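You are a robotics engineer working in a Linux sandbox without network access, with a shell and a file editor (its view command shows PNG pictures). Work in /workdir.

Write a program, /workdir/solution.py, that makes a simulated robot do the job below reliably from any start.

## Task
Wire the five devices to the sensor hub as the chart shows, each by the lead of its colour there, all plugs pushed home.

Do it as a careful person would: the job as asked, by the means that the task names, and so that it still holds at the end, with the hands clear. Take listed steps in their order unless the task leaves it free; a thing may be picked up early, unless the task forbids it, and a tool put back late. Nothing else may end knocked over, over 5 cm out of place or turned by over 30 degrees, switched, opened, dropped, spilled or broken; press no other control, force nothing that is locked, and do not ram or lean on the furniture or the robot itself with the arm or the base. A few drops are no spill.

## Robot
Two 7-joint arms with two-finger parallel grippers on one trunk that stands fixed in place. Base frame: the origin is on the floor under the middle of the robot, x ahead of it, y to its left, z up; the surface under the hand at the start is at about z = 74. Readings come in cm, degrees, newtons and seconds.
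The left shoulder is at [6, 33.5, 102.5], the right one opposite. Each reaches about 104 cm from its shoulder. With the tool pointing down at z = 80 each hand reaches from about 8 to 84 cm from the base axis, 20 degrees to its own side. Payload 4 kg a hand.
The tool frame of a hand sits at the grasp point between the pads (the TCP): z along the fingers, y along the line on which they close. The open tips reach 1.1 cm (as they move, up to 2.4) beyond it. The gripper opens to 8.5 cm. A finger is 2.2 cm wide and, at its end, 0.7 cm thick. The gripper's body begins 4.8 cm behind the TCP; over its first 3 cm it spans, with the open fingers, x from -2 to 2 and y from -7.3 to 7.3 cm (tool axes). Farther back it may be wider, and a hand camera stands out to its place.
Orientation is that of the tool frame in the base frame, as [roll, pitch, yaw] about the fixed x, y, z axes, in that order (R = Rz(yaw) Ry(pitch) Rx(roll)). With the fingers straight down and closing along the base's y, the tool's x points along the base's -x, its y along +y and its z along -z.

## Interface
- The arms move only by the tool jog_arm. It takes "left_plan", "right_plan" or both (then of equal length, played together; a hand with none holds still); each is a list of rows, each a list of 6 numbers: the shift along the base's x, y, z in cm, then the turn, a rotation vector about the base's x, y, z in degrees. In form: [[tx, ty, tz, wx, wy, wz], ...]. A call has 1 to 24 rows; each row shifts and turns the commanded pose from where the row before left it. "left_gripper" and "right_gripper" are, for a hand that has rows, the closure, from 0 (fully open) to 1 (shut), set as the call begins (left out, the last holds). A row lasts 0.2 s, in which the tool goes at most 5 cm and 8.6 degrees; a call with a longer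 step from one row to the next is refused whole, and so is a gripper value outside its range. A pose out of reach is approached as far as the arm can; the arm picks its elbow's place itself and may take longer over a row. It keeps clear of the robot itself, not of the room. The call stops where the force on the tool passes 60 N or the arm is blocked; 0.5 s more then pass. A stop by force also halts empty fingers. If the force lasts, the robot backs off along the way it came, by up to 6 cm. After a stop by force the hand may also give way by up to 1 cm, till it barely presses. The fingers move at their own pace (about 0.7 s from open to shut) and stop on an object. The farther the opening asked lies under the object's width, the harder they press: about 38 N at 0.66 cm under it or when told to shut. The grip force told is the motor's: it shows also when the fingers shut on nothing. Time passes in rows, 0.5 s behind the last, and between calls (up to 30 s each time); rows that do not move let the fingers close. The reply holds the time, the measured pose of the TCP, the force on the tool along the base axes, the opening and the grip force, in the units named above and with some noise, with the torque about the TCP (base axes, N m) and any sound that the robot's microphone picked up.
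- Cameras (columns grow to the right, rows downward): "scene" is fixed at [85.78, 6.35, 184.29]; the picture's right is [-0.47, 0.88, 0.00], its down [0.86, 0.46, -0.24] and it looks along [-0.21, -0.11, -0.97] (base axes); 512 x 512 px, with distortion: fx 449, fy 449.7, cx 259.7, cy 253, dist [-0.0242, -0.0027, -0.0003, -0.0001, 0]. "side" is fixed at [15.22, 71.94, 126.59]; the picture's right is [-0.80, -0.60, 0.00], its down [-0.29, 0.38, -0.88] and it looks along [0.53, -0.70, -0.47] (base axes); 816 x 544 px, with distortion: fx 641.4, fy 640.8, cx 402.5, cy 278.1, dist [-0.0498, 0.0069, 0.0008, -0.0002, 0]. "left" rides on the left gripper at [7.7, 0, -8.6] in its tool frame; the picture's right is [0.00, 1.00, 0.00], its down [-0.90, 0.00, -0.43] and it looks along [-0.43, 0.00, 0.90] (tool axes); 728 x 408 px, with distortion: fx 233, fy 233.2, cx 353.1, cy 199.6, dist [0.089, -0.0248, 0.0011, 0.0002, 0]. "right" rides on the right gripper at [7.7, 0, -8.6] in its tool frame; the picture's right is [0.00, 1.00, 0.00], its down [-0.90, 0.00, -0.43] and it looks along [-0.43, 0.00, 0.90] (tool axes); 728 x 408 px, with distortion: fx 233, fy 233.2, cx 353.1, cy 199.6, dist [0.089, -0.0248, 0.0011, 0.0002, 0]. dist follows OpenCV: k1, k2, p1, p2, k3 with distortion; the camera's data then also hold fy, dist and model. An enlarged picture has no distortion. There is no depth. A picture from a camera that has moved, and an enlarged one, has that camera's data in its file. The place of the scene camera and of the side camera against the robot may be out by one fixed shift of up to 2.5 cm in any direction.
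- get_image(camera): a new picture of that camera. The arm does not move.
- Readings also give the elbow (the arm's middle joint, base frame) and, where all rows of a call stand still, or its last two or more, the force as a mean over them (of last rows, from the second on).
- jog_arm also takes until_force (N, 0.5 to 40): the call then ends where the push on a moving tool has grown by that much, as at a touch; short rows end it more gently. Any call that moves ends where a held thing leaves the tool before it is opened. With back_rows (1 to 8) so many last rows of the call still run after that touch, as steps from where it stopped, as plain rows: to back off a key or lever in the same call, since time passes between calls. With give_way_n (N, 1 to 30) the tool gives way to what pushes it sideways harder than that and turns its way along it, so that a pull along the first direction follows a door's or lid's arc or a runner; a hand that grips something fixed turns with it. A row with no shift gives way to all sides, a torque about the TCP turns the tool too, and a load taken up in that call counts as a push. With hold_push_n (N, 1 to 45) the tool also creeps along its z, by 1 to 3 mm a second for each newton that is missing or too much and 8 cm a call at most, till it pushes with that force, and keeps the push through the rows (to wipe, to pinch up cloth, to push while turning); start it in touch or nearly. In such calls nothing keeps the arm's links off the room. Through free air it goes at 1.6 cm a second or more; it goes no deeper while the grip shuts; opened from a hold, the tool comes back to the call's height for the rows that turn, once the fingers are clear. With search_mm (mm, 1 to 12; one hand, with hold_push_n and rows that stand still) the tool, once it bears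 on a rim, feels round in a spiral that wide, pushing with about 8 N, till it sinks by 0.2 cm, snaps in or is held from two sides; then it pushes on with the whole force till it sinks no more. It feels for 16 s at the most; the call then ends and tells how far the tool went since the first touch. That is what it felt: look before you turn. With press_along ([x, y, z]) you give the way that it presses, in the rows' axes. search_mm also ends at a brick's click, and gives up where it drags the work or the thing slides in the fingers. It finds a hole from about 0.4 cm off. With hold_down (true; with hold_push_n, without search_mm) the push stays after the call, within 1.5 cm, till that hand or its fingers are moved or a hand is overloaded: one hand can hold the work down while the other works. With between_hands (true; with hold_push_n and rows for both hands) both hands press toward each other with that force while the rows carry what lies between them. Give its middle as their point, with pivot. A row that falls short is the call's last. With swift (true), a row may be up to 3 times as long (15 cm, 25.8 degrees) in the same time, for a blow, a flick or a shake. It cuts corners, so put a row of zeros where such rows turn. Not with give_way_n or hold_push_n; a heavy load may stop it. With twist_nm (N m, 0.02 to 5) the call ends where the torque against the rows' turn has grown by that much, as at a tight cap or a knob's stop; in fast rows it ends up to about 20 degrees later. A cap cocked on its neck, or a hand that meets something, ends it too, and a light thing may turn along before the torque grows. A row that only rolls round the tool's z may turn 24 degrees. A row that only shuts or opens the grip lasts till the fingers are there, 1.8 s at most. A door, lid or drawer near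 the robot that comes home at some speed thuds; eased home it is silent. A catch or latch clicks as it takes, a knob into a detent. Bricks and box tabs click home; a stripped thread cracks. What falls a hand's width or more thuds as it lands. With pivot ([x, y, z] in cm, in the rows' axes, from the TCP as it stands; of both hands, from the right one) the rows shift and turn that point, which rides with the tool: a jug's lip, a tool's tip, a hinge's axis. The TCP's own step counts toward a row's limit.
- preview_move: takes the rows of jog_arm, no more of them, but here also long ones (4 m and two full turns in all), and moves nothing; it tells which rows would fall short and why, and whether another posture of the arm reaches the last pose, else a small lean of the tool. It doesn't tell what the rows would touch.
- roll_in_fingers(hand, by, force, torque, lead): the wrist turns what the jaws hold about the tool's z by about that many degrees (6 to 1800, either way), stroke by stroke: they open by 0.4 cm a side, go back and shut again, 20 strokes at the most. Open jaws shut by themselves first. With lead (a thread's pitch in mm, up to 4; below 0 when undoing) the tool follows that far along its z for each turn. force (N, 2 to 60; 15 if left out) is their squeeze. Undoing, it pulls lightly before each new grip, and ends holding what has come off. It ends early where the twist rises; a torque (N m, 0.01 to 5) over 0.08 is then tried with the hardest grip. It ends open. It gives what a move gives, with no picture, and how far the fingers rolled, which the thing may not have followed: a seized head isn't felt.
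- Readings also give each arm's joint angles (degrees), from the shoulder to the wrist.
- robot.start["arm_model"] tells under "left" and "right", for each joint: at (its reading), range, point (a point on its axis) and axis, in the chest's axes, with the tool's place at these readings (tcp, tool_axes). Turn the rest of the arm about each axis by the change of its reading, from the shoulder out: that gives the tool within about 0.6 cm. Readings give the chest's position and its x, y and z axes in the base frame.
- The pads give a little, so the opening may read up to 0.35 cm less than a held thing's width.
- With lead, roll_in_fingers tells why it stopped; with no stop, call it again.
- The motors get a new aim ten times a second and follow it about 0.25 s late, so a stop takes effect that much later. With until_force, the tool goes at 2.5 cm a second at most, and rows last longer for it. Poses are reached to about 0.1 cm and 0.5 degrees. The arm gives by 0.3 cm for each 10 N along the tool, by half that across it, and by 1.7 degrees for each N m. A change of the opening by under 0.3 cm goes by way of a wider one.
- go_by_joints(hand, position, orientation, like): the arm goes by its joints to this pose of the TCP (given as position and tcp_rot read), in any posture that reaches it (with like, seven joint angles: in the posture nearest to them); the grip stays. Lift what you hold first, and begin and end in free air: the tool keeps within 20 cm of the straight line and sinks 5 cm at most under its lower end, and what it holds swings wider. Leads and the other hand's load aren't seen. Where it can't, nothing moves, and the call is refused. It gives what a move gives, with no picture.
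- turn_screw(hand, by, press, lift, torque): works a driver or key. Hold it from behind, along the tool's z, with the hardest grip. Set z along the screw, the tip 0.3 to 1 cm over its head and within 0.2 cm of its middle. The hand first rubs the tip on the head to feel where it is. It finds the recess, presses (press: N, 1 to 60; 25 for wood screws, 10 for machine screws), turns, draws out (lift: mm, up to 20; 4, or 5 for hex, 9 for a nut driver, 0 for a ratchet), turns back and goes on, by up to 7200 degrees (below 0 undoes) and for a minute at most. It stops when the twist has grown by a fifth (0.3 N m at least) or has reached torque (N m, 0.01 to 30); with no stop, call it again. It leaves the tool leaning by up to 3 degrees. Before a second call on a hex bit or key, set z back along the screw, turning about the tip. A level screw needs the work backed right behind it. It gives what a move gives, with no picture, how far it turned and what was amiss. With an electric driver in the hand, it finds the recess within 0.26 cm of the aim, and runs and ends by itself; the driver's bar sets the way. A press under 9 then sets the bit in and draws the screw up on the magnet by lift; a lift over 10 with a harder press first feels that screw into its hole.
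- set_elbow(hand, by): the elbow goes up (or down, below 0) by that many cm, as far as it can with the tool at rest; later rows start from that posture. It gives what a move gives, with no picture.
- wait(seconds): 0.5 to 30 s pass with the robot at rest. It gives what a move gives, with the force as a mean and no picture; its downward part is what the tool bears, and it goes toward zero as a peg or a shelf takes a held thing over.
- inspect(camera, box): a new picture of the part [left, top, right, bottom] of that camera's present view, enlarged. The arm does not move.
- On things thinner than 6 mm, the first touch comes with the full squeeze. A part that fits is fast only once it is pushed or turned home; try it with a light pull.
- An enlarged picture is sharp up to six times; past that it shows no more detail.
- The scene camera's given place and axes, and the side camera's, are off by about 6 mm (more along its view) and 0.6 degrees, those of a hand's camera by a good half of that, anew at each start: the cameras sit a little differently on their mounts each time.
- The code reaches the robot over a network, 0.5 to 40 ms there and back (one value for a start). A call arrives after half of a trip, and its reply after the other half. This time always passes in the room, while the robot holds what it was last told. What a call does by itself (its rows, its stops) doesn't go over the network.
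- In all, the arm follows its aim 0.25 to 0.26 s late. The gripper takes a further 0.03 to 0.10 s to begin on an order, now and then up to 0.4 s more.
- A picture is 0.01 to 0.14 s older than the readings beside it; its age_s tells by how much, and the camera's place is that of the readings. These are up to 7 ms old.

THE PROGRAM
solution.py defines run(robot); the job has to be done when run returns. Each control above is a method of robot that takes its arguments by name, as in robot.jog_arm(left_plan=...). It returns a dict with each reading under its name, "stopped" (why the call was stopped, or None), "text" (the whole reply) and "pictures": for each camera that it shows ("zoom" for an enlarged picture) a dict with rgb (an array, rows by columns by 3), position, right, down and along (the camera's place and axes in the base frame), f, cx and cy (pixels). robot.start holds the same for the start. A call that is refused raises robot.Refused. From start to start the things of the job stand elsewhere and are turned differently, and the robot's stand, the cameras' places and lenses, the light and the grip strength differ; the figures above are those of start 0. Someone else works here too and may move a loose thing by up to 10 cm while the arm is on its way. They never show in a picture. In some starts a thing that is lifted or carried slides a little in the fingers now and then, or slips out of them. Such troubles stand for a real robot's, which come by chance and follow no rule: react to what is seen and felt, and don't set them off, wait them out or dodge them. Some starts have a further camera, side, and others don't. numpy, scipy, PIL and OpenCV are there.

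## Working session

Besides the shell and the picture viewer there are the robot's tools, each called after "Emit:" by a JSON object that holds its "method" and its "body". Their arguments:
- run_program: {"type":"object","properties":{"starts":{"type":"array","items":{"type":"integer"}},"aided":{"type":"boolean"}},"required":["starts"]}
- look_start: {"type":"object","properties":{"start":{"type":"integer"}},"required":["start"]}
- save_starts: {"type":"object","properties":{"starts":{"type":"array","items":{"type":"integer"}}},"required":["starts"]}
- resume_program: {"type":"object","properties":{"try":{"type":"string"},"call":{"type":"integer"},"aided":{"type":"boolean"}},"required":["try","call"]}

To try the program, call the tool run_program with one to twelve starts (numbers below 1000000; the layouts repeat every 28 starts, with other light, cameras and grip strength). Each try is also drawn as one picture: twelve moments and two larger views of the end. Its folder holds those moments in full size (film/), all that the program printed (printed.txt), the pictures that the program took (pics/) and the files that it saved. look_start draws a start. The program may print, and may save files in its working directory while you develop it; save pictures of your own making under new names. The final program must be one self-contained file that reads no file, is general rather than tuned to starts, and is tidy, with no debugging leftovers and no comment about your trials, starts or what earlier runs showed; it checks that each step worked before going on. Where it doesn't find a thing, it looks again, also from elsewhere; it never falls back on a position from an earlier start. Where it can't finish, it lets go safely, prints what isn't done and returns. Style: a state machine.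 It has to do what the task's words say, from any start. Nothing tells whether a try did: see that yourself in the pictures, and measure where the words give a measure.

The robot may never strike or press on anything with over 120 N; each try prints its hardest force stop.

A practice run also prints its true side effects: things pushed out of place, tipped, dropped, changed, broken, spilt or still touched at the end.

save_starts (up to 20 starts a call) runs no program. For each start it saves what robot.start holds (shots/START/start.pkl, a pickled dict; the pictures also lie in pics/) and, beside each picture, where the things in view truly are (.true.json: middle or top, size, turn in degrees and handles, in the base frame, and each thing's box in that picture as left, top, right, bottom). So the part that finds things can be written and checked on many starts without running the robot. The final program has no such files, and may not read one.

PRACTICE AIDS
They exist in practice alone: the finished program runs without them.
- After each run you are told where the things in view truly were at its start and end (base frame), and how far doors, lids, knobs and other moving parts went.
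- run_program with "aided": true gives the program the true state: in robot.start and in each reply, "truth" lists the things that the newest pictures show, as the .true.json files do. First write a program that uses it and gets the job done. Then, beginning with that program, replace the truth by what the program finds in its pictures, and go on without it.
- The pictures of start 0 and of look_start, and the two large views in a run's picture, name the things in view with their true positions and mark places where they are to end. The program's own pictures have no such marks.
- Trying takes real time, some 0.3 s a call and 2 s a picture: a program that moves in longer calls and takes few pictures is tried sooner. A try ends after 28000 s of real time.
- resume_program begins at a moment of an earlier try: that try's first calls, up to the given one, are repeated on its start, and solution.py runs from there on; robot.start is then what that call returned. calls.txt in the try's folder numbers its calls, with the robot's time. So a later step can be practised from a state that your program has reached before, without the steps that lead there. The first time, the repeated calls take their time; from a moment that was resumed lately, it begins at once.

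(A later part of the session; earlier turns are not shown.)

Emit:
{"method": "run_program", "body": {"starts": [1,27,12,4], "aided": true}}

```text
start 1: the program ran to its end; ended at 23 s after 11 calls; force stops 0; side effects: none; picture: runs/011_start1/film.png
truly, at the start (base frame, cm): grey lead middle [57.5, -36.5, 74.3]; grey plug middle [40.1, -36.3, 74.7], turned -169.0 degrees; grey plug middle [74.9, -36.8, 74.7], turned -166.0 degrees; black lead middle [55.6, -56.5, 74.3]; black plug middle [38.5, -60.1, 74.7], turned -155.0 degrees; black plug middle [72.6, -52.9, 74.7], turned -154.0 degrees; yellow lead middle [66.7, 23.7, 74.3]; yellow plug middle [49.4, 23.0, 74.7], turned -134.0 degrees; yellow plug middle [84.1, 24.5, 74.7], turned -125.0 degrees; green lead middle [71.4, -41.2, 74.3]; green plug middle [54.1, -42.9, 74.7], turned -161.0 degrees; green plug middle [88.8, -39.5, 74.7], turned -161.0 degrees; orange lead middle [70.4, 20.4, 74.5]; orange plug middle [56.3, 29.9, 74.8], turned -72.0 degrees; orange plug middle [86.9, 16.8, 74.7], turned -170.0 degrees; wiring chart middle [80.2, -11.1, 87.3], turned -86.0 degrees
truly, at the end (base frame, cm): grey lead middle [57.5, -36.5, 74.3]; grey plug middle [40.1, -36.3, 74.7], turned -169.0 degrees; grey plug middle [74.9, -36.8, 74.7], turned -166.0 degrees; black lead middle [55.6, -56.5, 74.3]; black plug middle [38.5, -60.1, 74.7], turned -155.0 degrees; black plug middle [72.6, -52.9, 74.7], turned -154.0 degrees; yellow lead middle [66.7, 23.7, 74.3]; yellow plug middle [49.4, 23.0, 74.7], turned -134.0 degrees; yellow plug middle [84.1, 24.5, 74.7], turned -125.0 degrees; green lead middle [71.4, -41.2, 74.3]; green plug middle [54.1, -42.9, 74.7], turned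 -161.0 degrees; green plug middle [88.8, -39.5, 74.7], turned -161.0 degrees; orange lead middle [70.4, 20.4, 74.5]; orange plug middle [56.3, 29.9, 74.8], turned -72.0 degrees; orange plug middle [86.9, 16.8, 74.7], turned -170.0 degrees; wiring chart middle [80.2, -11.1, 87.3], turned -86.0 degrees
, 50, -99, 106, 78, 76, 107] ey 45 F [0, 0, -1] 
[35.86, 45.1, 129.66]
preview {'stopped': None, 'text': 'every row is in reach', 'every row is in reach': '', 'truth': [{'name': 'grey lead', 'centre': [57.5, -36.5, 74.3], 'corners': [[72.3, -36.7, 74.7], [72.3, -36.7, 74.7], [42.7, -36.3, 74.7], [42.7, -36.3, 74.7]], 'top_z': 74.7}, {'name': 'grey plug', 'centre': [40.1, -36.3, 74.7], 'size': [1.5, 1.7, 5.6], 'yaw': -169.0, 'tilt': 90, 'foot_top_z': [74.0, 75.5]}, {'name': 'grey plug', 'centre': [74.9, -36.8, 74.7], 'size': [1.5, 1.7, 5.6], 'yaw': -166.0, 'tilt': 90, 'foot_top_z': [74.0, 75.5]}, {'name': 'black lead', 'centre': [55.6, -56.5, 74.3], 'corners': [[70.0, -53.4, 74.7], [70.0, -53.4, 74.7], [41.1, -59.6, 74.7], [41.1, -59.6, 74.7]], 'top_z': 74.7}, {'name': 'black plug', 'centre': [38.5, -60.1, 74.7], 'size': [1.5, 1.7, 5.6], 'yaw': -155.0, 'tilt': 90, 'foot_top_z': [74.0, 75.5]}, {'name': 'black plug', 'centre': [72.6, -52.9, 74.7], 'size': [1.5, 1.7, 5.6], 'yaw': -154.0, 'tilt': 90, 'foot_top_z': [74.0, 75.5]}, {'name': 'yellow lead', 'centre': [66.7, 23.7, 74.3], 'corners': [[81.5, 24.4, 74.8], [81.5, 24.4, 74.8], [52.0, 23.1, 74.8], [52.0, 23.1, 74.8]], 'top_z': 74.8}, {'name': 'yellow plug', 'centre': [49.4, 23.0, 74.7], 'size': [1.5, 1.7, 5.6], 'yaw': -134.0, 'tilt': 90, 'foot_top_z': [74.0, 75.5]}, {'name': 'yellow plug', 'centre': [84.1, 24.5, 74.7], 'size': [1.5, 1.7, 5.6], 'yaw': -125.0, 'tilt': 90, 'foot_top_z': [74.0, 75.5]}, {'name': 'green lead', 'centre':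 [71.4, -41.2, 74.3], 'corners': [[86.2, -39.7, 74.7], [86.2, -39.7, 74.7], [56.7, -42.6, 74.7], [56.7, -42.6, 74.7]], 'top_z': 74.7}, {'name': 'green plug', 'centre': [54.1, -42.9, 74.7], 'size': [1.5, 1.7, 5.6], 'yaw': -161.0, 'tilt': 90, 'foot_top_z': [74.0, 75.5]}, {'name': 'green plug', 'centre': [88.8, -39.5, 74.7], 'size': [1.5, 1.7, 5.6], 'yaw': -161.0, 'tilt': 90, 'foot_top_z': [74.0, 75.5]}, {'name': 'orange lead', 'centre': [70.4, 20.4, 74.5], 'corners': [[84.3, 16.6, 74.7], [58.2, 28.2, 74.7], [58.2, 28.2, 74.7], [84.3, 16.6, 74.7]], 'top_z': 74.7}, {'name': 'orange plug', 'centre': [56.3, 29.9, 74.8], 'size': [1.5, 1.7, 5.6], 'yaw': -72.0, 'tilt': 90, 'foot_top_z': [74.0, 75.5]}, {'name': 'orange plug', 'centre': [86.9, 16.8, 74.7], 'size': [1.5, 1.7, 5.6], 'yaw': -170.0, 'tilt': 90, 'foot_top_z': [74.0, 75.5]}, {'name': 'wiring chart', 'centre': [80.2, -11.1, 87.3], 'size': [42.0, 19.3, 26.5], 'yaw': -86.0, 'tilt': 0, 'foot_top_z': [74.0, 100.5]}]}
1797878873.868412

start 27: the program ran to its end; ended at 51 s after 11 calls; force stops 0; side effects: none; picture: runs/011_start27/film.png
truly, at the start (base frame, cm): grey lead middle [53.6, -16.9, 74.4]; grey plug middle [36.3, -16.0, 74.7], turned -108.0 degrees; grey plug middle [70.6, -19.2, 74.8], turned -14.0 degrees; black lead middle [55.2, -30.4, 74.3]; black plug middle [37.8, -31.3, 74.7], turned -164.0 degrees; black plug middle [72.6, -29.6, 74.7], turned -164.0 degrees; yellow lead middle [54.3, 44.9, 74.3]; yellow plug middle [36.9, 45.1, 74.7], turned -169.0 degrees; yellow plug middle [71.7, 44.6, 74.7], turned -159.0 degrees; green lead middle [64.2, -16.8, 74.4]; green plug middle [46.9, -14.7, 74.8], turned -4.0 degrees; green plug middle [81.4, -19.2, 74.7], turned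 -118.0 degrees; orange lead middle [64.0, 49.4, 74.3]; orange plug middle [46.7, 47.3, 74.7], turned -161.0 degrees; orange plug middle [81.3, 51.5, 74.7], turned -151.0 degrees; wiring chart middle [75.6, 9.3, 87.3], turned -82.0 degrees
truly, at the end (base frame, cm): grey lead middle [53.6, -16.9, 74.4]; grey plug middle [36.3, -16.0, 74.7], turned -108.0 degrees; grey plug middle [70.6, -19.2, 74.8], turned -14.0 degrees; black lead middle [55.2, -30.4, 74.3]; black plug middle [37.8, -31.3, 74.7], turned -164.0 degrees; black plug middle [72.6, -29.6, 74.7], turned -164.0 degrees; yellow lead middle [54.3, 44.9, 74.3]; yellow plug middle [36.9, 45.1, 74.7], turned -169.0 degrees; yellow plug middle [71.7, 44.6, 74.7], turned -159.0 degrees; green lead middle [64.2, -16.8, 74.4]; green plug middle [46.9, -14.7, 74.8], turned -4.0 degrees; green plug middle [81.4, -19.2, 74.7], turned -118.0 degrees; orange lead middle [64.0, 49.4, 74.3]; orange plug middle [46.7, 47.3, 74.7], turned -161.0 degrees; orange plug middle [81.3, 51.5, 74.7], turned -151.0 degrees; wiring chart middle [75.6, 9.3, 87.3], turned -82.0 degrees
ould fall short': 'row 2 (row 2: joint 4 at its end (1 is at the shoulder); short by 16.0 cm and 0.0 degrees; no clear posture reaches the last pose from here)', 'truth': [{'name': 'grey lead', 'centre': [53.6, -16.9, 74.4], 'corners': [[68.1, -18.5, 74.9], [38.9, -16.2, 74.7], [38.9, -16.2, 74.7], [68.1, -18.5, 74.9]], 'top_z': 74.9}, {'name': 'grey plug', 'centre': [36.3, -16.0, 74.7], 'size': [1.5, 1.7, 5.6], 'yaw': -108.0, 'tilt': 90, 'foot_top_z': [74.0, 75.5]}, {'name': 'grey plug', 'centre': [70.6, -19.2, 74.8], 'size': [1.5, 1.7, 5.6], 'yaw': -14.0, 'tilt': 88, 'foot_top_z': [74.0, 75.7]}, {'name': 'black lead', 'centre': [55.2, -30.4, 74.3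], 'corners': [[70.0, -29.7, 74.7], [70.0, -29.7, 74.7], [40.4, -31.2, 74.7], [40.4, -31.2, 74.7]], 'top_z': 74.7}, {'name': 'black plug', 'centre': [37.8, -31.3, 74.7], 'size': [1.5, 1.7, 5.6], 'yaw': -164.0, 'tilt': 90, 'foot_top_z': [74.0, 75.5]}, {'name': 'black plug', 'centre': [72.6, -29.6, 74.7], 'size': [1.5, 1.7, 5.6], 'yaw': -164.0, 'tilt': 90, 'foot_top_z': [74.0, 75.5]}, {'name': 'yellow lead', 'centre': [54.3, 44.9, 74.3], 'corners': [[69.1, 44.6, 74.7], [69.1, 44.6, 74.7], [39.5, 45.1, 74.7], [39.5, 45.1, 74.7]], 'top_z': 74.7}, {'name': 'yellow plug', 'centre': [36.9, 45.1, 74.7], 'size': [1.5, 1.7, 5.6], 'yaw': -169.0, 'tilt': 90, 'foot_top_z': [74.0, 75.5]}, {'name': 'yellow plug', 'centre': [71.7, 44.6, 74.7], 'size': [1.5, 1.7, 5.6], 'yaw': -159.0, 'tilt': 90, 'foot_top_z': [74.0, 75.5]}, {'name': 'green lead', 'centre': [64.2, -16.8, 74.4], 'corners': [[78.8, -18.9, 74.8], [49.5, -14.9, 74.8], [49.5, -14.9, 74.8], [78.8, -18.9, 74.8]], 'top_z': 74.8}, {'name': 'green plug', 'centre': [46.9, -14.7, 74.8], 'size': [1.5, 1.7, 5.6], 'yaw': -4.0, 'tilt': 89, 'foot_top_z': [74.0, 75.6]}, {'name': 'green plug', 'centre': [81.4, -19.2, 74.7], 'size': [1.5, 1.7, 5.6], 'yaw': -118.0, 'tilt': 90, 'foot_top_z': [74.0, 75.5]}, {'name': 'orange lead', 'centre': [64.0, 49.4, 74.3], 'corners': [[78.7, 51.2, 74.7], [78.7, 51.2, 74.7], [49.3, 47.7, 74.7], [49.3, 47.7, 74.7]], 'top_z': 74.7}, {'name': 'orange plug', 'centre': [46.7, 47.3, 74.7], 'size': [1.5, 1.7, 5.6], 'yaw': -161.0, 'tilt': 90, 'foot_top_z': [74.0, 75.5]}, {'name': 'orange plug', 'centre': [81.3, 51.5, 74.7], 'size': [1.5, 1.7, 5.6], 'yaw': -151.0, 'tilt': 90, 'foot_top_z': [74.0, 75.5]}, {'name': 'wiring chart', 'centre': [75.6, 9.3, 87.3], 'size': [42.0, 19.3, 26.5], 'yaw': -82.0, 'tilt': 0, 'foot_top_z':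 [74.0, 100.5]}]}
1797878893.7440915

start 12: the program ran to its end; ended at 24 s after 11 calls; force stops 0; side effects: none; picture: runs/011_start12/film.png
truly, at the start (base frame, cm): grey lead middle [55.0, -31.8, 74.5]; grey plug middle [38.1, -28.2, 74.7], turned -168.0 degrees; grey plug middle [70.6, -38.8, 74.8], turned -39.0 degrees; black lead middle [74.9, -43.2, 74.3]; black plug middle [57.5, -42.9, 74.7], turned -167.0 degrees; black plug middle [92.3, -43.4, 74.7], turned -167.0 degrees; yellow lead middle [55.7, 27.6, 74.3]; yellow plug middle [38.6, 24.3, 74.7], turned -157.0 degrees; yellow plug middle [72.8, 30.9, 74.7], turned -147.0 degrees; green lead middle [71.2, -30.7, 74.3]; green plug middle [54.7, -36.3, 74.7], turned -141.0 degrees; green plug middle [88.1, -26.8, 74.7], turned -162.0 degrees; orange lead middle [59.9, 35.3, 74.3]; orange plug middle [42.5, 35.5, 74.7], turned -169.0 degrees; orange plug middle [77.3, 35.0, 74.7], turned -159.0 degrees; wiring chart middle [77.0, 2.7, 87.3], turned -92.0 degrees
truly, at the end (base frame, cm): grey lead middle [55.0, -31.8, 74.5]; grey plug middle [38.1, -28.2, 74.7], turned -168.0 degrees; grey plug middle [70.6, -38.8, 74.8], turned -39.0 degrees; black lead middle [74.9, -43.2, 74.3]; black plug middle [57.5, -42.9, 74.7], turned -167.0 degrees; black plug middle [92.3, -43.4, 74.7], turned -167.0 degrees; yellow lead middle [55.7, 27.6, 74.3]; yellow plug middle [38.6, 24.3, 74.7], turned -157.0 degrees; yellow plug middle [72.8, 30.9, 74.7], turned -147.0 degrees; green lead middle [71.2, -30.7, 74.3]; green plug middle [54.7, -36.3, 74.7], turned -141.0 degrees; green plug middle [88.1, -26.8, 74.7], turned -162.0 degrees; orange lead middle [59.9, 35.3,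 74.3]; orange plug middle [42.5, 35.5, 74.7], turned -169.0 degrees; orange plug middle [77.3, 35.0, 74.7], turned -159.0 degrees; wiring chart middle [77.0, 2.7, 87.3], turned -92.0 degrees
30, 48, -100, 110, 75, 71, 113] ey 50 F [1, 0, 0] 
[32.04, 49.69, 130.72]
preview {'stopped': None, 'text': 'every row is in reach', 'every row is in reach': '', 'truth': [{'name': 'grey lead', 'centre': [55.0, -31.8, 74.5], 'corners': [[68.5, -37.4, 74.8], [40.7, -28.5, 74.8], [40.7, -28.5, 74.8], [68.5, -37.4, 74.8]], 'top_z': 74.8}, {'name': 'grey plug', 'centre': [38.1, -28.2, 74.7], 'size': [1.5, 1.7, 5.6], 'yaw': -168.0, 'tilt': 90, 'foot_top_z': [74.0, 75.5]}, {'name': 'grey plug', 'centre': [70.6, -38.8, 74.8], 'size': [1.5, 1.7, 5.6], 'yaw': -39.0, 'tilt': 90, 'foot_top_z': [74.0, 75.5]}, {'name': 'black lead', 'centre': [74.9, -43.2, 74.3], 'corners': [[89.7, -43.4, 74.7], [89.7, -43.4, 74.7], [60.1, -42.9, 74.7], [60.1, -42.9, 74.7]], 'top_z': 74.7}, {'name': 'black plug', 'centre': [57.5, -42.9, 74.7], 'size': [1.5, 1.7, 5.6], 'yaw': -167.0, 'tilt': 90, 'foot_top_z': [74.0, 75.5]}, {'name': 'black plug', 'centre': [92.3, -43.4, 74.7], 'size': [1.5, 1.7, 5.6], 'yaw': -167.0, 'tilt': 90, 'foot_top_z': [74.0, 75.5]}, {'name': 'yellow lead', 'centre': [55.7, 27.6, 74.3], 'corners': [[70.2, 30.4, 74.7], [70.2, 30.4, 74.7], [41.1, 24.8, 74.7], [41.1, 24.8, 74.7]], 'top_z': 74.7}, {'name': 'yellow plug', 'centre': [38.6, 24.3, 74.7], 'size': [1.5, 1.7, 5.6], 'yaw': -157.0, 'tilt': 90, 'foot_top_z': [74.0, 75.5]}, {'name': 'yellow plug', 'centre': [72.8, 30.9, 74.7], 'size': [1.5, 1.7, 5.6], 'yaw': -147.0, 'tilt': 90, 'foot_top_z': [74.0, 75.5]}, {'name': 'green lead', 'centre': [71.2, -30.7, 74.3], 'corners': [[85.6, -27.4, 74.7], [85.6, -27.4, 74.7], [57.1, -35.3, 74.8], [57.1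, -35.3, 74.8]], 'top_z': 74.8}, {'name': 'green plug', 'centre': [54.7, -36.3, 74.7], 'size': [1.5, 1.7, 5.6], 'yaw': -141.0, 'tilt': 90, 'foot_top_z': [74.0, 75.5]}, {'name': 'green plug', 'centre': [88.1, -26.8, 74.7], 'size': [1.5, 1.7, 5.6], 'yaw': -162.0, 'tilt': 90, 'foot_top_z': [74.0, 75.5]}, {'name': 'orange lead', 'centre': [59.9, 35.3, 74.3], 'corners': [[74.7, 35.0, 74.7], [74.7, 35.0, 74.7], [45.1, 35.5, 74.7], [45.1, 35.5, 74.7]], 'top_z': 74.7}, {'name': 'orange plug', 'centre': [42.5, 35.5, 74.7], 'size': [1.5, 1.7, 5.6], 'yaw': -169.0, 'tilt': 90, 'foot_top_z': [74.0, 75.5]}, {'name': 'orange plug', 'centre': [77.3, 35.0, 74.7], 'size': [1.5, 1.7, 5.6], 'yaw': -159.0, 'tilt': 90, 'foot_top_z': [74.0, 75.5]}, {'name': 'wiring chart', 'centre': [77.0, 2.7, 87.3], 'size': [42.0, 19.3, 26.5], 'yaw': -92.0, 'tilt': 0, 'foot_top_z': [74.0, 100.5]}]}
1797878873.84267

start 4: the program ran to its end; ended at 22 s after 11 calls; force stops 0; side effects: none; picture: runs/011_start4/film.png
truly, at the start (base frame, cm): grey lead middle [71.4, -18.8, 74.3]; grey plug middle [54.1, -20.4, 74.7], turned -170.0 degrees; grey plug middle [88.7, -16.9, 74.7], turned -153.0 degrees; black lead middle [82.0, -29.8, 74.3]; black plug middle [65.5, -35.5, 74.7], turned -147.0 degrees; black plug middle [98.4, -24.2, 74.7], turned -145.0 degrees; yellow lead middle [77.3, 36.9, 74.3]; yellow plug middle [59.9, 37.0, 74.7], turned -168.0 degrees; yellow plug middle [94.7, 36.7, 74.7], turned -159.0 degrees; green lead middle [67.5, -29.8, 74.3]; green plug middle [50.1, -29.7, 74.7], turned -169.0 degrees; green plug middle [84.9, -30.0, 74.8], turned 1.0 degrees; orange lead middle [75.4, 43.8, 74.3]; orange plug middle [58.0, 44.0, 74.7], turned -169.0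 degrees; orange plug middle [92.8, 43.5, 74.7], turned -159.0 degrees
truly, at the end (base frame, cm): grey lead middle [71.4, -18.8, 74.3]; grey plug middle [54.1, -20.4, 74.7], turned -170.0 degrees; grey plug middle [88.7, -16.9, 74.7], turned -153.0 degrees; black lead middle [82.0, -29.8, 74.3]; black plug middle [65.5, -35.5, 74.7], turned -147.0 degrees; black plug middle [98.4, -24.2, 74.7], turned -145.0 degrees; yellow lead middle [77.3, 36.9, 74.3]; yellow plug middle [59.9, 37.0, 74.7], turned -168.0 degrees; yellow plug middle [94.7, 36.7, 74.7], turned -159.0 degrees; green lead middle [67.5, -29.8, 74.3]; green plug middle [50.1, -29.7, 74.7], turned -169.0 degrees; green plug middle [84.9, -30.0, 74.8], turned 1.0 degrees; orange lead middle [75.4, 43.8, 74.3]; orange plug middle [58.0, 44.0, 74.7], turned -169.0 degrees; orange plug middle [92.8, 43.5, 74.7], turned -159.0 degrees; wiring chart middle [88.7, 9.0, 87.3], turned -81.0 degrees
 [-40, 37, -74, 99, 52, 46, 150] ey 50 F [0, 1, 0] 
[24.31, 49.9, 136.49]
preview {'stopped': None, 'text': 'every row is in reach', 'every row is in reach': '', 'truth': [{'name': 'grey lead', 'centre': [71.4, -18.8, 74.3], 'corners': [[86.1, -17.1, 74.7], [86.1, -17.1, 74.7], [56.7, -20.1, 74.7], [56.7, -20.1, 74.7]], 'top_z': 74.7}, {'name': 'grey plug', 'centre': [54.1, -20.4, 74.7], 'size': [1.5, 1.7, 5.6], 'yaw': -170.0, 'tilt': 90, 'foot_top_z': [74.0, 75.5]}, {'name': 'grey plug', 'centre': [88.7, -16.9, 74.7], 'size': [1.5, 1.7, 5.6], 'yaw': -153.0, 'tilt': 90, 'foot_top_z': [74.0, 75.5]}, {'name': 'black lead', 'centre': [82.0, -29.8, 74.3], 'corners': [[96.0, -25.0, 74.7], [96.0, -25.0, 74.7], [68.0, -34.6, 74.7], [68.0, -34.6, 74.7]], 'top_z': 74.7}, {'name': 'black plug', 'centre': [65.5, -35.5, 74.7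], 'size': [1.5, 1.7, 5.6], 'yaw': -147.0, 'tilt': 90, 'foot_top_z': [74.0, 75.5]}, {'name': 'black plug', 'centre': [98.4, -24.2, 74.7], 'size': [1.5, 1.7, 5.6], 'yaw': -145.0, 'tilt': 90, 'foot_top_z': [74.0, 75.5]}, {'name': 'yellow lead', 'centre': [77.3, 36.9, 74.3], 'corners': [[92.1, 36.7, 74.7], [92.1, 36.7, 74.7], [62.5, 37.0, 74.7], [62.5, 37.0, 74.7]], 'top_z': 74.7}, {'name': 'yellow plug', 'centre': [59.9, 37.0, 74.7], 'size': [1.5, 1.7, 5.6], 'yaw': -168.0, 'tilt': 90, 'foot_top_z': [74.0, 75.5]}, {'name': 'yellow plug', 'centre': [94.7, 36.7, 74.7], 'size': [1.5, 1.7, 5.6], 'yaw': -159.0, 'tilt': 90, 'foot_top_z': [74.0, 75.5]}, {'name': 'green lead', 'centre': [67.5, -29.8, 74.3], 'corners': [[82.3, -29.9, 74.8], [82.3, -29.9, 74.8], [52.7, -29.7, 74.7], [52.7, -29.7, 74.7]], 'top_z': 74.8}, {'name': 'green plug', 'centre': [50.1, -29.7, 74.7], 'size': [1.5, 1.7, 5.6], 'yaw': -169.0, 'tilt': 90, 'foot_top_z': [74.0, 75.5]}, {'name': 'green plug', 'centre': [84.9, -30.0, 74.8], 'size': [1.5, 1.7, 5.6], 'yaw': 1.0, 'tilt': 89, 'foot_top_z': [74.0, 75.5]}, {'name': 'orange lead', 'centre': [75.4, 43.8, 74.3], 'corners': [[90.2, 43.5, 74.7], [90.2, 43.5, 74.7], [60.6, 44.0, 74.7], [60.6, 44.0, 74.7]], 'top_z': 74.7}, {'name': 'orange plug', 'centre': [58.0, 44.0, 74.7], 'size': [1.5, 1.7, 5.6], 'yaw': -169.0, 'tilt': 90, 'foot_top_z': [74.0, 75.5]}, {'name': 'orange plug', 'centre': [92.8, 43.5, 74.7], 'size': [1.5, 1.7, 5.6], 'yaw': -159.0, 'tilt': 90, 'foot_top_z': [74.0, 75.5]}, {'name': 'wiring chart', 'centre': [88.7, 9.0, 87.3], 'size': [42.0, 19.3, 26.5], 'yaw': -81.0, 'tilt': 0, 'foot_top_z': [74.0, 100.5]}]}
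1797878873.1497335
```

```bash
cd /workdir; for d in $(ls -d runs/* | tail -4); do echo $d; cut -c1-900 $d/printed.txt; done
```

```text
runs/011_start1
origin [47.96 -7.51 78.3 ]
1797878855.9043343
1 go_ 8.7 (5) R [50.95, -43.49, 101.31] op 8.55 q [-8, 22, 8, 85, -3, 73, 16] ey -36 F [0, -1, 0] 
[21.91, -35.65, 141.16] [179.9, 0.0, 0.1]
[-9. 22.  7. 85. -3. 73. 16.]
2 go_ 12.1 (8) L [50.98, 8.55, 101.32] op 8.51 q [-21, 33, -79, 106, 62, 53, 118] ey 42 F [-1, 1, 0] 
[26.33, 41.71, 138.5]
3 set 13.0 (9) L [51.0, 8.46, 101.32] op 8.51 q [-21, 34, -81, 106, 64, 55, 116] ey 42 F [-1, 0, -1] 
   by -1 [27.23, 42.49, 137.65]
4 set 14.1 (10) L [51.0, 8.46, 101.31] op 8.51 q [-22, 41, -90, 106, 71, 64, 112] ey 44 F [0, 0, 0] 
   by -3 [30.91, 44.34, 134.48]
5 set 15.1 (11) L [50.91, 8.52, 101.3] op 8.51 q [-22, 37, -85, 106, 67, 58, 114] ey 43 F [0, 1, 0] 
   by 2 [28.54, 43.11, 136.55]
6 set 16.0 (12) L [50.9, 8.47, 101.29] op 8.51 q [-21, 35, -82, 106, 65, 56, 116] ey 43 F [1, 0, 0] 
   by 1 [27.68, 42.68, 137.39]
7 set 18.1 (13) L [50.94, 8.47, 101.27] op 8.51 q [-2, 16, -42, 107, 34, 36, 140] ey 34 F [0, 0, 0] ['left hand out of reach, approached as far as the arm can: row 1']
   by 10 [17.68, 33.92, 142.71]
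8 set 19.6 (14) L [50.96, 8.5, 101.25] op 8.51 q [-15, 23, -64, 106, 49, 43, 127] ey 38 F [1, -1, 1] 
   by -2 [21.38, 37.91, 141.42]
9 set 20.7 (16) L [50.96, 8.47, 101.27] op 8.51 q [-19, 29, -73, 106, 57, 48, 121] ey 40 F [0, 1, 0] 
   by -2 [24.26, 40.39, 139.83]
10 go_ 23.0 (18) L [50.94, 8.51, 101.25] op 8.51 q [-20, 50, -99, 106, 78, 76, 107] ey 45 F [0, 0, -1] 
[35.86, 45.1, 129.66]
preview {'stopped': None, 'text': 'every row is in reach', 'every row is in reach': '', 'truth': [{'name': 'grey lead', 'centre': [57.5, -36.5, 74.3], 'corners': [[72.3, -36.7, 74.7], [72.3, -36.7, 74.7], [42.7, -36.3, 74.7], [42.7, -36.3, 74.7]], 'top_z': 74.7}, {'name': 'grey plug', 'centre': [40.1, -36.3, 74.7], 'size': [1.5, 1.7, 5.6], 'yaw': -169.0, 'tilt': 90, 'foot_top_z': [74.0, 75.5]}, {'name': 'grey plug', 'centre': [74.9, -36.8, 74.7], 'size': [1.5, 1.7, 5.6], 'yaw': -166.0, 'tilt': 90, 'foot_top_z': [74.0, 75.5]}, {'name': 'black lead', 'centre': [55.6, -56.5, 74.3], 'corners': [[70.0, -53.4, 74.7], [70.0, -53.4, 74.7], [41.1, -59.6, 74.7], [41.1, -59.6, 74.7]], 'top_z': 74.7}, {'name': 'black plug', 'centre': [38.5, -60.1, 74.7], 'size': [1.5, 1.7, 5.6], 'yaw': -155.0, 'tilt': 90, 'foot_top_z': [74.0, 75.5]}, {'name': 'black plug', 'centre': [72.6, -52.9, 74.7], 'size': [1.5
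1797878873.868412
runs/011_start12
origin [47.96 -2.51 78.3 ]
1797878855.9408677
1 go_ 8.9 (6) R [50.94, -38.5, 101.31] op 8.50 q [-8, 21, -1, 86, 0, 73, 7] ey -36 F [1, 1, 0] 
[21.21, -35.78, 141.68] [-179.8, 0.1, 0.1]
[-9. 21. -3. 86.  1. 73.  6.]
2 go_ 12.0 (9) L [50.99, 13.49, 101.31] op 8.51 q [-29, 23, -72, 110, 49, 41, 132] ey 42 F [0, 0, 0] 
[19.69, 41.51, 141.32]
3 set 12.9 (9) L [50.99, 13.5, 101.28] op 8.51 q [-30, 25, -76, 110, 52, 44, 129] ey 42 F [0, 0, 0] 
   by -1 [20.53, 42.48, 140.98]
4 set 14.2 (10) L [50.99, 13.5, 101.29] op 8.51 q [-33, 33, -86, 110, 62, 52, 122] ey 46 F [0, 0, 0] 
   by -3 [24.26, 45.79, 138.02]
5 set 15.2 (12) L [50.97, 13.5, 101.3] op 8.51 q [-32, 29, -81, 110, 58, 48, 125] ey 45 F [0, 0, 0] 
   by 2 [22.19, 44.67, 139.54]
6 set 16.1 (12) L [50.97, 13.49, 101.3] op 8.51 q [-31, 27, -78, 110, 55, 45, 127] ey 44 F [-1, 0, 0] 
   by 1 [21.41, 43.67, 140.26]
7 set 18.3 (13) L [50.97, 13.49, 101.3] op 8.51 q [-8, 12, -39, 111, 23, 32, 155] ey 35 F [0, 0, 0] ['left hand out of reach, approached as far as the arm can: row 1']
   by 10 [14.23, 34.7, 143.87]
8 set 20.0 (14) L [50.98, 13.48, 101.28] op 8.51 q [-27, 20, -66, 110, 43, 38, 137] ey 40 F [0, 0, 1] 
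   by -2 [17.8, 40.26, 142.07]
9 set 21.3 (16) L [50.99, 13.49, 101.28] op 8.51 q [-31, 27, -78, 110, 55, 45, 128] ey 44 F [0, 0, 0] 
   by -2 [21.14, 43.59, 140.29]
10 go_ 23.6 (18) L [50.96, 13.46, 101.31] op 8.51 q [-30, 48, -100, 110, 75, 71, 113] ey 50 F [1, 0, 0] 
[32.04, 49.69, 130.72]
preview {'stopped': None, 'text': 'every row is in reach', 'every row is in reach': '', 'truth': [{'name': 'grey lead', 'centre': [55.0, -31.8, 74.5], 'corners': [[68.5, -37.4, 74.8], [40.7, -28.5, 74.8], [40.7, -28.5, 74.8], [68.5, -37.4, 74.8]], 'top_z': 74.8}, {'name': 'grey plug', 'centre': [38.1, -28.2, 74.7], 'size': [1.5, 1.7, 5.6], 'yaw': -168.0, 'tilt': 90, 'foot_top_z': [74.0, 75.5]}, {'name': 'grey plug', 'centre': [70.6, -38.8, 74.8], 'size': [1.5, 1.7, 5.6], 'yaw': -39.0, 'tilt': 90, 'foot_top_z': [74.0, 75.5]}, {'name': 'black lead', 'centre': [74.9, -43.2, 74.3], 'corners': [[89.7, -43.4, 74.7], [89.7, -43.4, 74.7], [60.1, -42.9, 74.7], [60.1, -42.9, 74.7]], 'top_z': 74.7}, {'name': 'black plug', 'centre': [57.5, -42.9, 74.7], 'size': [1.5, 1.7, 5.6], 'yaw': -167.0, 'tilt': 90, 'foot_top_z': [74.0, 75.5]}, {'name': 'black plug', 'centre': [92.3, -43.4, 74.7], 'size': [1.5,
1797878873.84267
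runs/011_start27
origin [42.96 12.49 78.3 ]
1797878856.1190276
1 go_ 9.4 (6) R [45.94, -23.53, 101.24] op 8.50 q [-11, 19, -33, 93, 11, 71, -24] ey -36 F [0, 0, 0] 
[19.13, -36.1, 142.2] [-179.9, 0.2, 0.2]
[-10.  19. -32.  93.  10.  71. -24.]
2 go_ 26.5 (17) L [45.97, 28.53, 101.28] op 8.49 q [-88, 11, -94, 122, 6, 30, -168] ey 40 F [-1, 0, 0] 
[5.18, 40.42, 143.59]
3 set 27.4 (19) L [45.97, 28.53, 101.28] op 8.49 q [-88, 11, -94, 122, 6, 30, -168] ey 40 F [0, -1, 0] 
   by -1 [5.18, 40.42, 143.59]
4 set 28.2 (19) L [45.97, 28.53, 101.28] op 8.49 q [-88, 11, -94, 122, 6, 30, -168] ey 40 F [0, 0, 0] ['left hand out of reach, approached as far as the arm can: row 1']
   by -3 [5.18, 40.42, 143.59]
5 set 29.5 (20) L [45.96, 28.5, 101.29] op 8.49 q [-91, 6, -93, 122, -6, 30, -155] ey 37 F [-1, 0, 0] 
   by 2 [4.6, 36.89, 144.28]
6 set 30.4 (21) L [45.96, 28.49, 101.29] op 8.49 q [-91, 7, -93, 122, -6, 30, -155] ey 37 F [0, 0, -1] 
   by 1 [4.64, 37.08, 144.33]
7 set 31.2 (21) L [45.96, 28.49, 101.29] op 8.49 q [-91, 7, -93, 122, -6, 30, -155] ey 37 F [-1, 0, 0] ['left hand out of reach, approached as far as the arm can: row 1']
   by 10 [4.64, 37.08, 144.33]
8 set 32.6 (22) L [45.97, 28.48, 101.29] op 8.49 q [-88, 11, -94, 122, 6, 30, -168] ey 40 F [-1, 0, 0] 
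   by -2 [5.36, 40.45, 143.67]
9 set 33.4 (23) L [45.96, 28.49, 101.29] op 8.49 q [-88, 11, -94, 122, 6, 30, -168] ey 40 F [-1, 0, -1] 
   by -2 [5.36, 40.45, 143.67]
10 go_ 50.6 (37) L [45.96, 28.44, 101.28] op 8.49 q [-79, 26, -101, 122, 41, 38, 156] ey 51 F [0, 0, 0] 
[8.15, 50.94, 140.55]
preview {'stopped': None, 'text': 'left hand would fall short: row 2 (row 2: joint 4 at its end (1 is at the shoulder); short by 16.0 cm and 0.0 degrees; no clear posture reaches the last pose from here)', 'left hand would fall short': 'row 2 (row 2: joint 4 at its end (1 is at the shoulder); short by 16.0 cm and 0.0 degrees; no clear posture reaches the last pose from here)', 'truth': [{'name': 'grey lead', 'centre': [53.6, -16.9, 74.4], 'corners': [[68.1, -18.5, 74.9], [38.9, -16.2, 74.7], [38.9, -16.2, 74.7], [68.1, -18.5, 74.9]], 'top_z': 74.9}, {'name': 'grey plug', 'centre': [36.3, -16.0, 74.7], 'size': [1.5, 1.7, 5.6], 'yaw': -108.0, 'tilt': 90, 'foot_top_z': [74.0, 75.5]}, {'name': 'grey plug', 'centre': [70.6, -19.2, 74.8], 'size': [1.5, 1.7, 5.6], 'yaw': -14.0, 'tilt': 88, 'foot_top_z': [74.0, 75.7]}, {'name': 'black lead', 'centre': [55.2, -30.4, 74.3], 'corners': [[70.0, -29.
1797878893.7440915
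runs/011_start4
origin [57.96  7.49 78.3 ]
1797878856.4664195
1 go_ 8.8 (5) R [60.96, -28.47, 101.25] op 8.52 q [-5, 36, -19, 63, 11, 82, -12] ey -36 F [0, 0, 0] 
[30.57, -35.81, 136.59] [-179.8, 0.0, 0.1]
[ -6.  37. -20.  63.  12.  82. -13.]
2 go_ 11.9 (8) L [60.95, 23.46, 101.3] op 8.51 q [-29, 25, -49, 99, 26, 36, 171] ey 42 F [-1, 1, 0] 
[20.84, 41.99, 140.76]
3 set 13.0 (9) L [60.95, 23.44, 101.3] op 8.51 q [-32, 27, -55, 99, 32, 37, 166] ey 43 F [-1, 0, 0] 
   by -1 [21.47, 43.47, 140.21]
4 set 14.4 (10) L [60.96, 23.47, 101.31] op 8.51 q [-39, 36, -72, 98, 50, 45, 151] ey 49 F [1, 0, 0] 
   by -3 [24.08, 48.95, 136.83]
5 set 15.6 (11) L [60.95, 23.46, 101.31] op 8.51 q [-36, 31, -64, 98, 42, 41, 158] ey 46 F [0, -1, 1] 
   by 2 [22.39, 46.34, 138.54]
6 set 16.6 (12) L [60.95, 23.45, 101.3] op 8.51 q [-34, 29, -59, 99, 36, 39, 162] ey 45 F [-1, 0, 0] 
   by 1 [21.8, 44.52, 139.73]
7 set 18.0 (13) L [60.95, 23.46, 101.3] op 8.51 q [-26, 24, -44, 99, 21, 35, 174] ey 41 F [0, -1, 0] ['left hand out of reach, approached as far as the arm can: row 1']
   by 10 [20.54, 40.82, 141.05]
8 set 19.4 (14) L [60.96, 23.47, 101.3] op 8.51 q [-34, 28, -58, 99, 35, 38, 163] ey 44 F [0, 1, 0] 
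   by -2 [21.7, 44.43, 139.68]
9 set 20.6 (15) L [60.97, 23.47, 101.29] op 8.51 q [-38, 34, -69, 98, 47, 43, 154] ey 48 F [0, 1, 0] 
   by -2 [23.39, 47.95, 137.8]
10 go_ 21.9 (16) L [60.91, 23.5, 101.25] op 8.51 q [-40, 37, -74, 99, 52, 46, 150] ey 50 F [0, 1, 0] 
[24.31, 49.9, 136.49]
preview {'stopped': None, 'text': 'every row is in reach', 'every row is in reach': '', 'truth': [{'name': 'grey lead', 'centre': [71.4, -18.8, 74.3], 'corners': [[86.1, -17.1, 74.7], [86.1, -17.1, 74.7], [56.7, -20.1, 74.7], [56.7, -20.1, 74.7]], 'top_z': 74.7}, {'name': 'grey plug', 'centre': [54.1, -20.4, 74.7], 'size': [1.5, 1.7, 5.6], 'yaw': -170.0, 'tilt': 90, 'foot_top_z': [74.0, 75.5]}, {'name': 'grey plug', 'centre': [88.7, -16.9, 74.7], 'size': [1.5, 1.7, 5.6], 'yaw': -153.0, 'tilt': 90, 'foot_top_z': [74.0, 75.5]}, {'name': 'black lead', 'centre': [82.0, -29.8, 74.3], 'corners': [[96.0, -25.0, 74.7], [96.0, -25.0, 74.7], [68.0, -34.6, 74.7], [68.0, -34.6, 74.7]], 'top_z': 74.7}, {'name': 'black plug', 'centre': [65.5, -35.5, 74.7], 'size': [1.5, 1.7, 5.6], 'yaw': -147.0, 'tilt': 90, 'foot_top_z': [74.0, 75.5]}, {'name': 'black plug', 'centre': [98.4, -24.2, 74.7], 'size': [1.5
1797878873.1497335
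```

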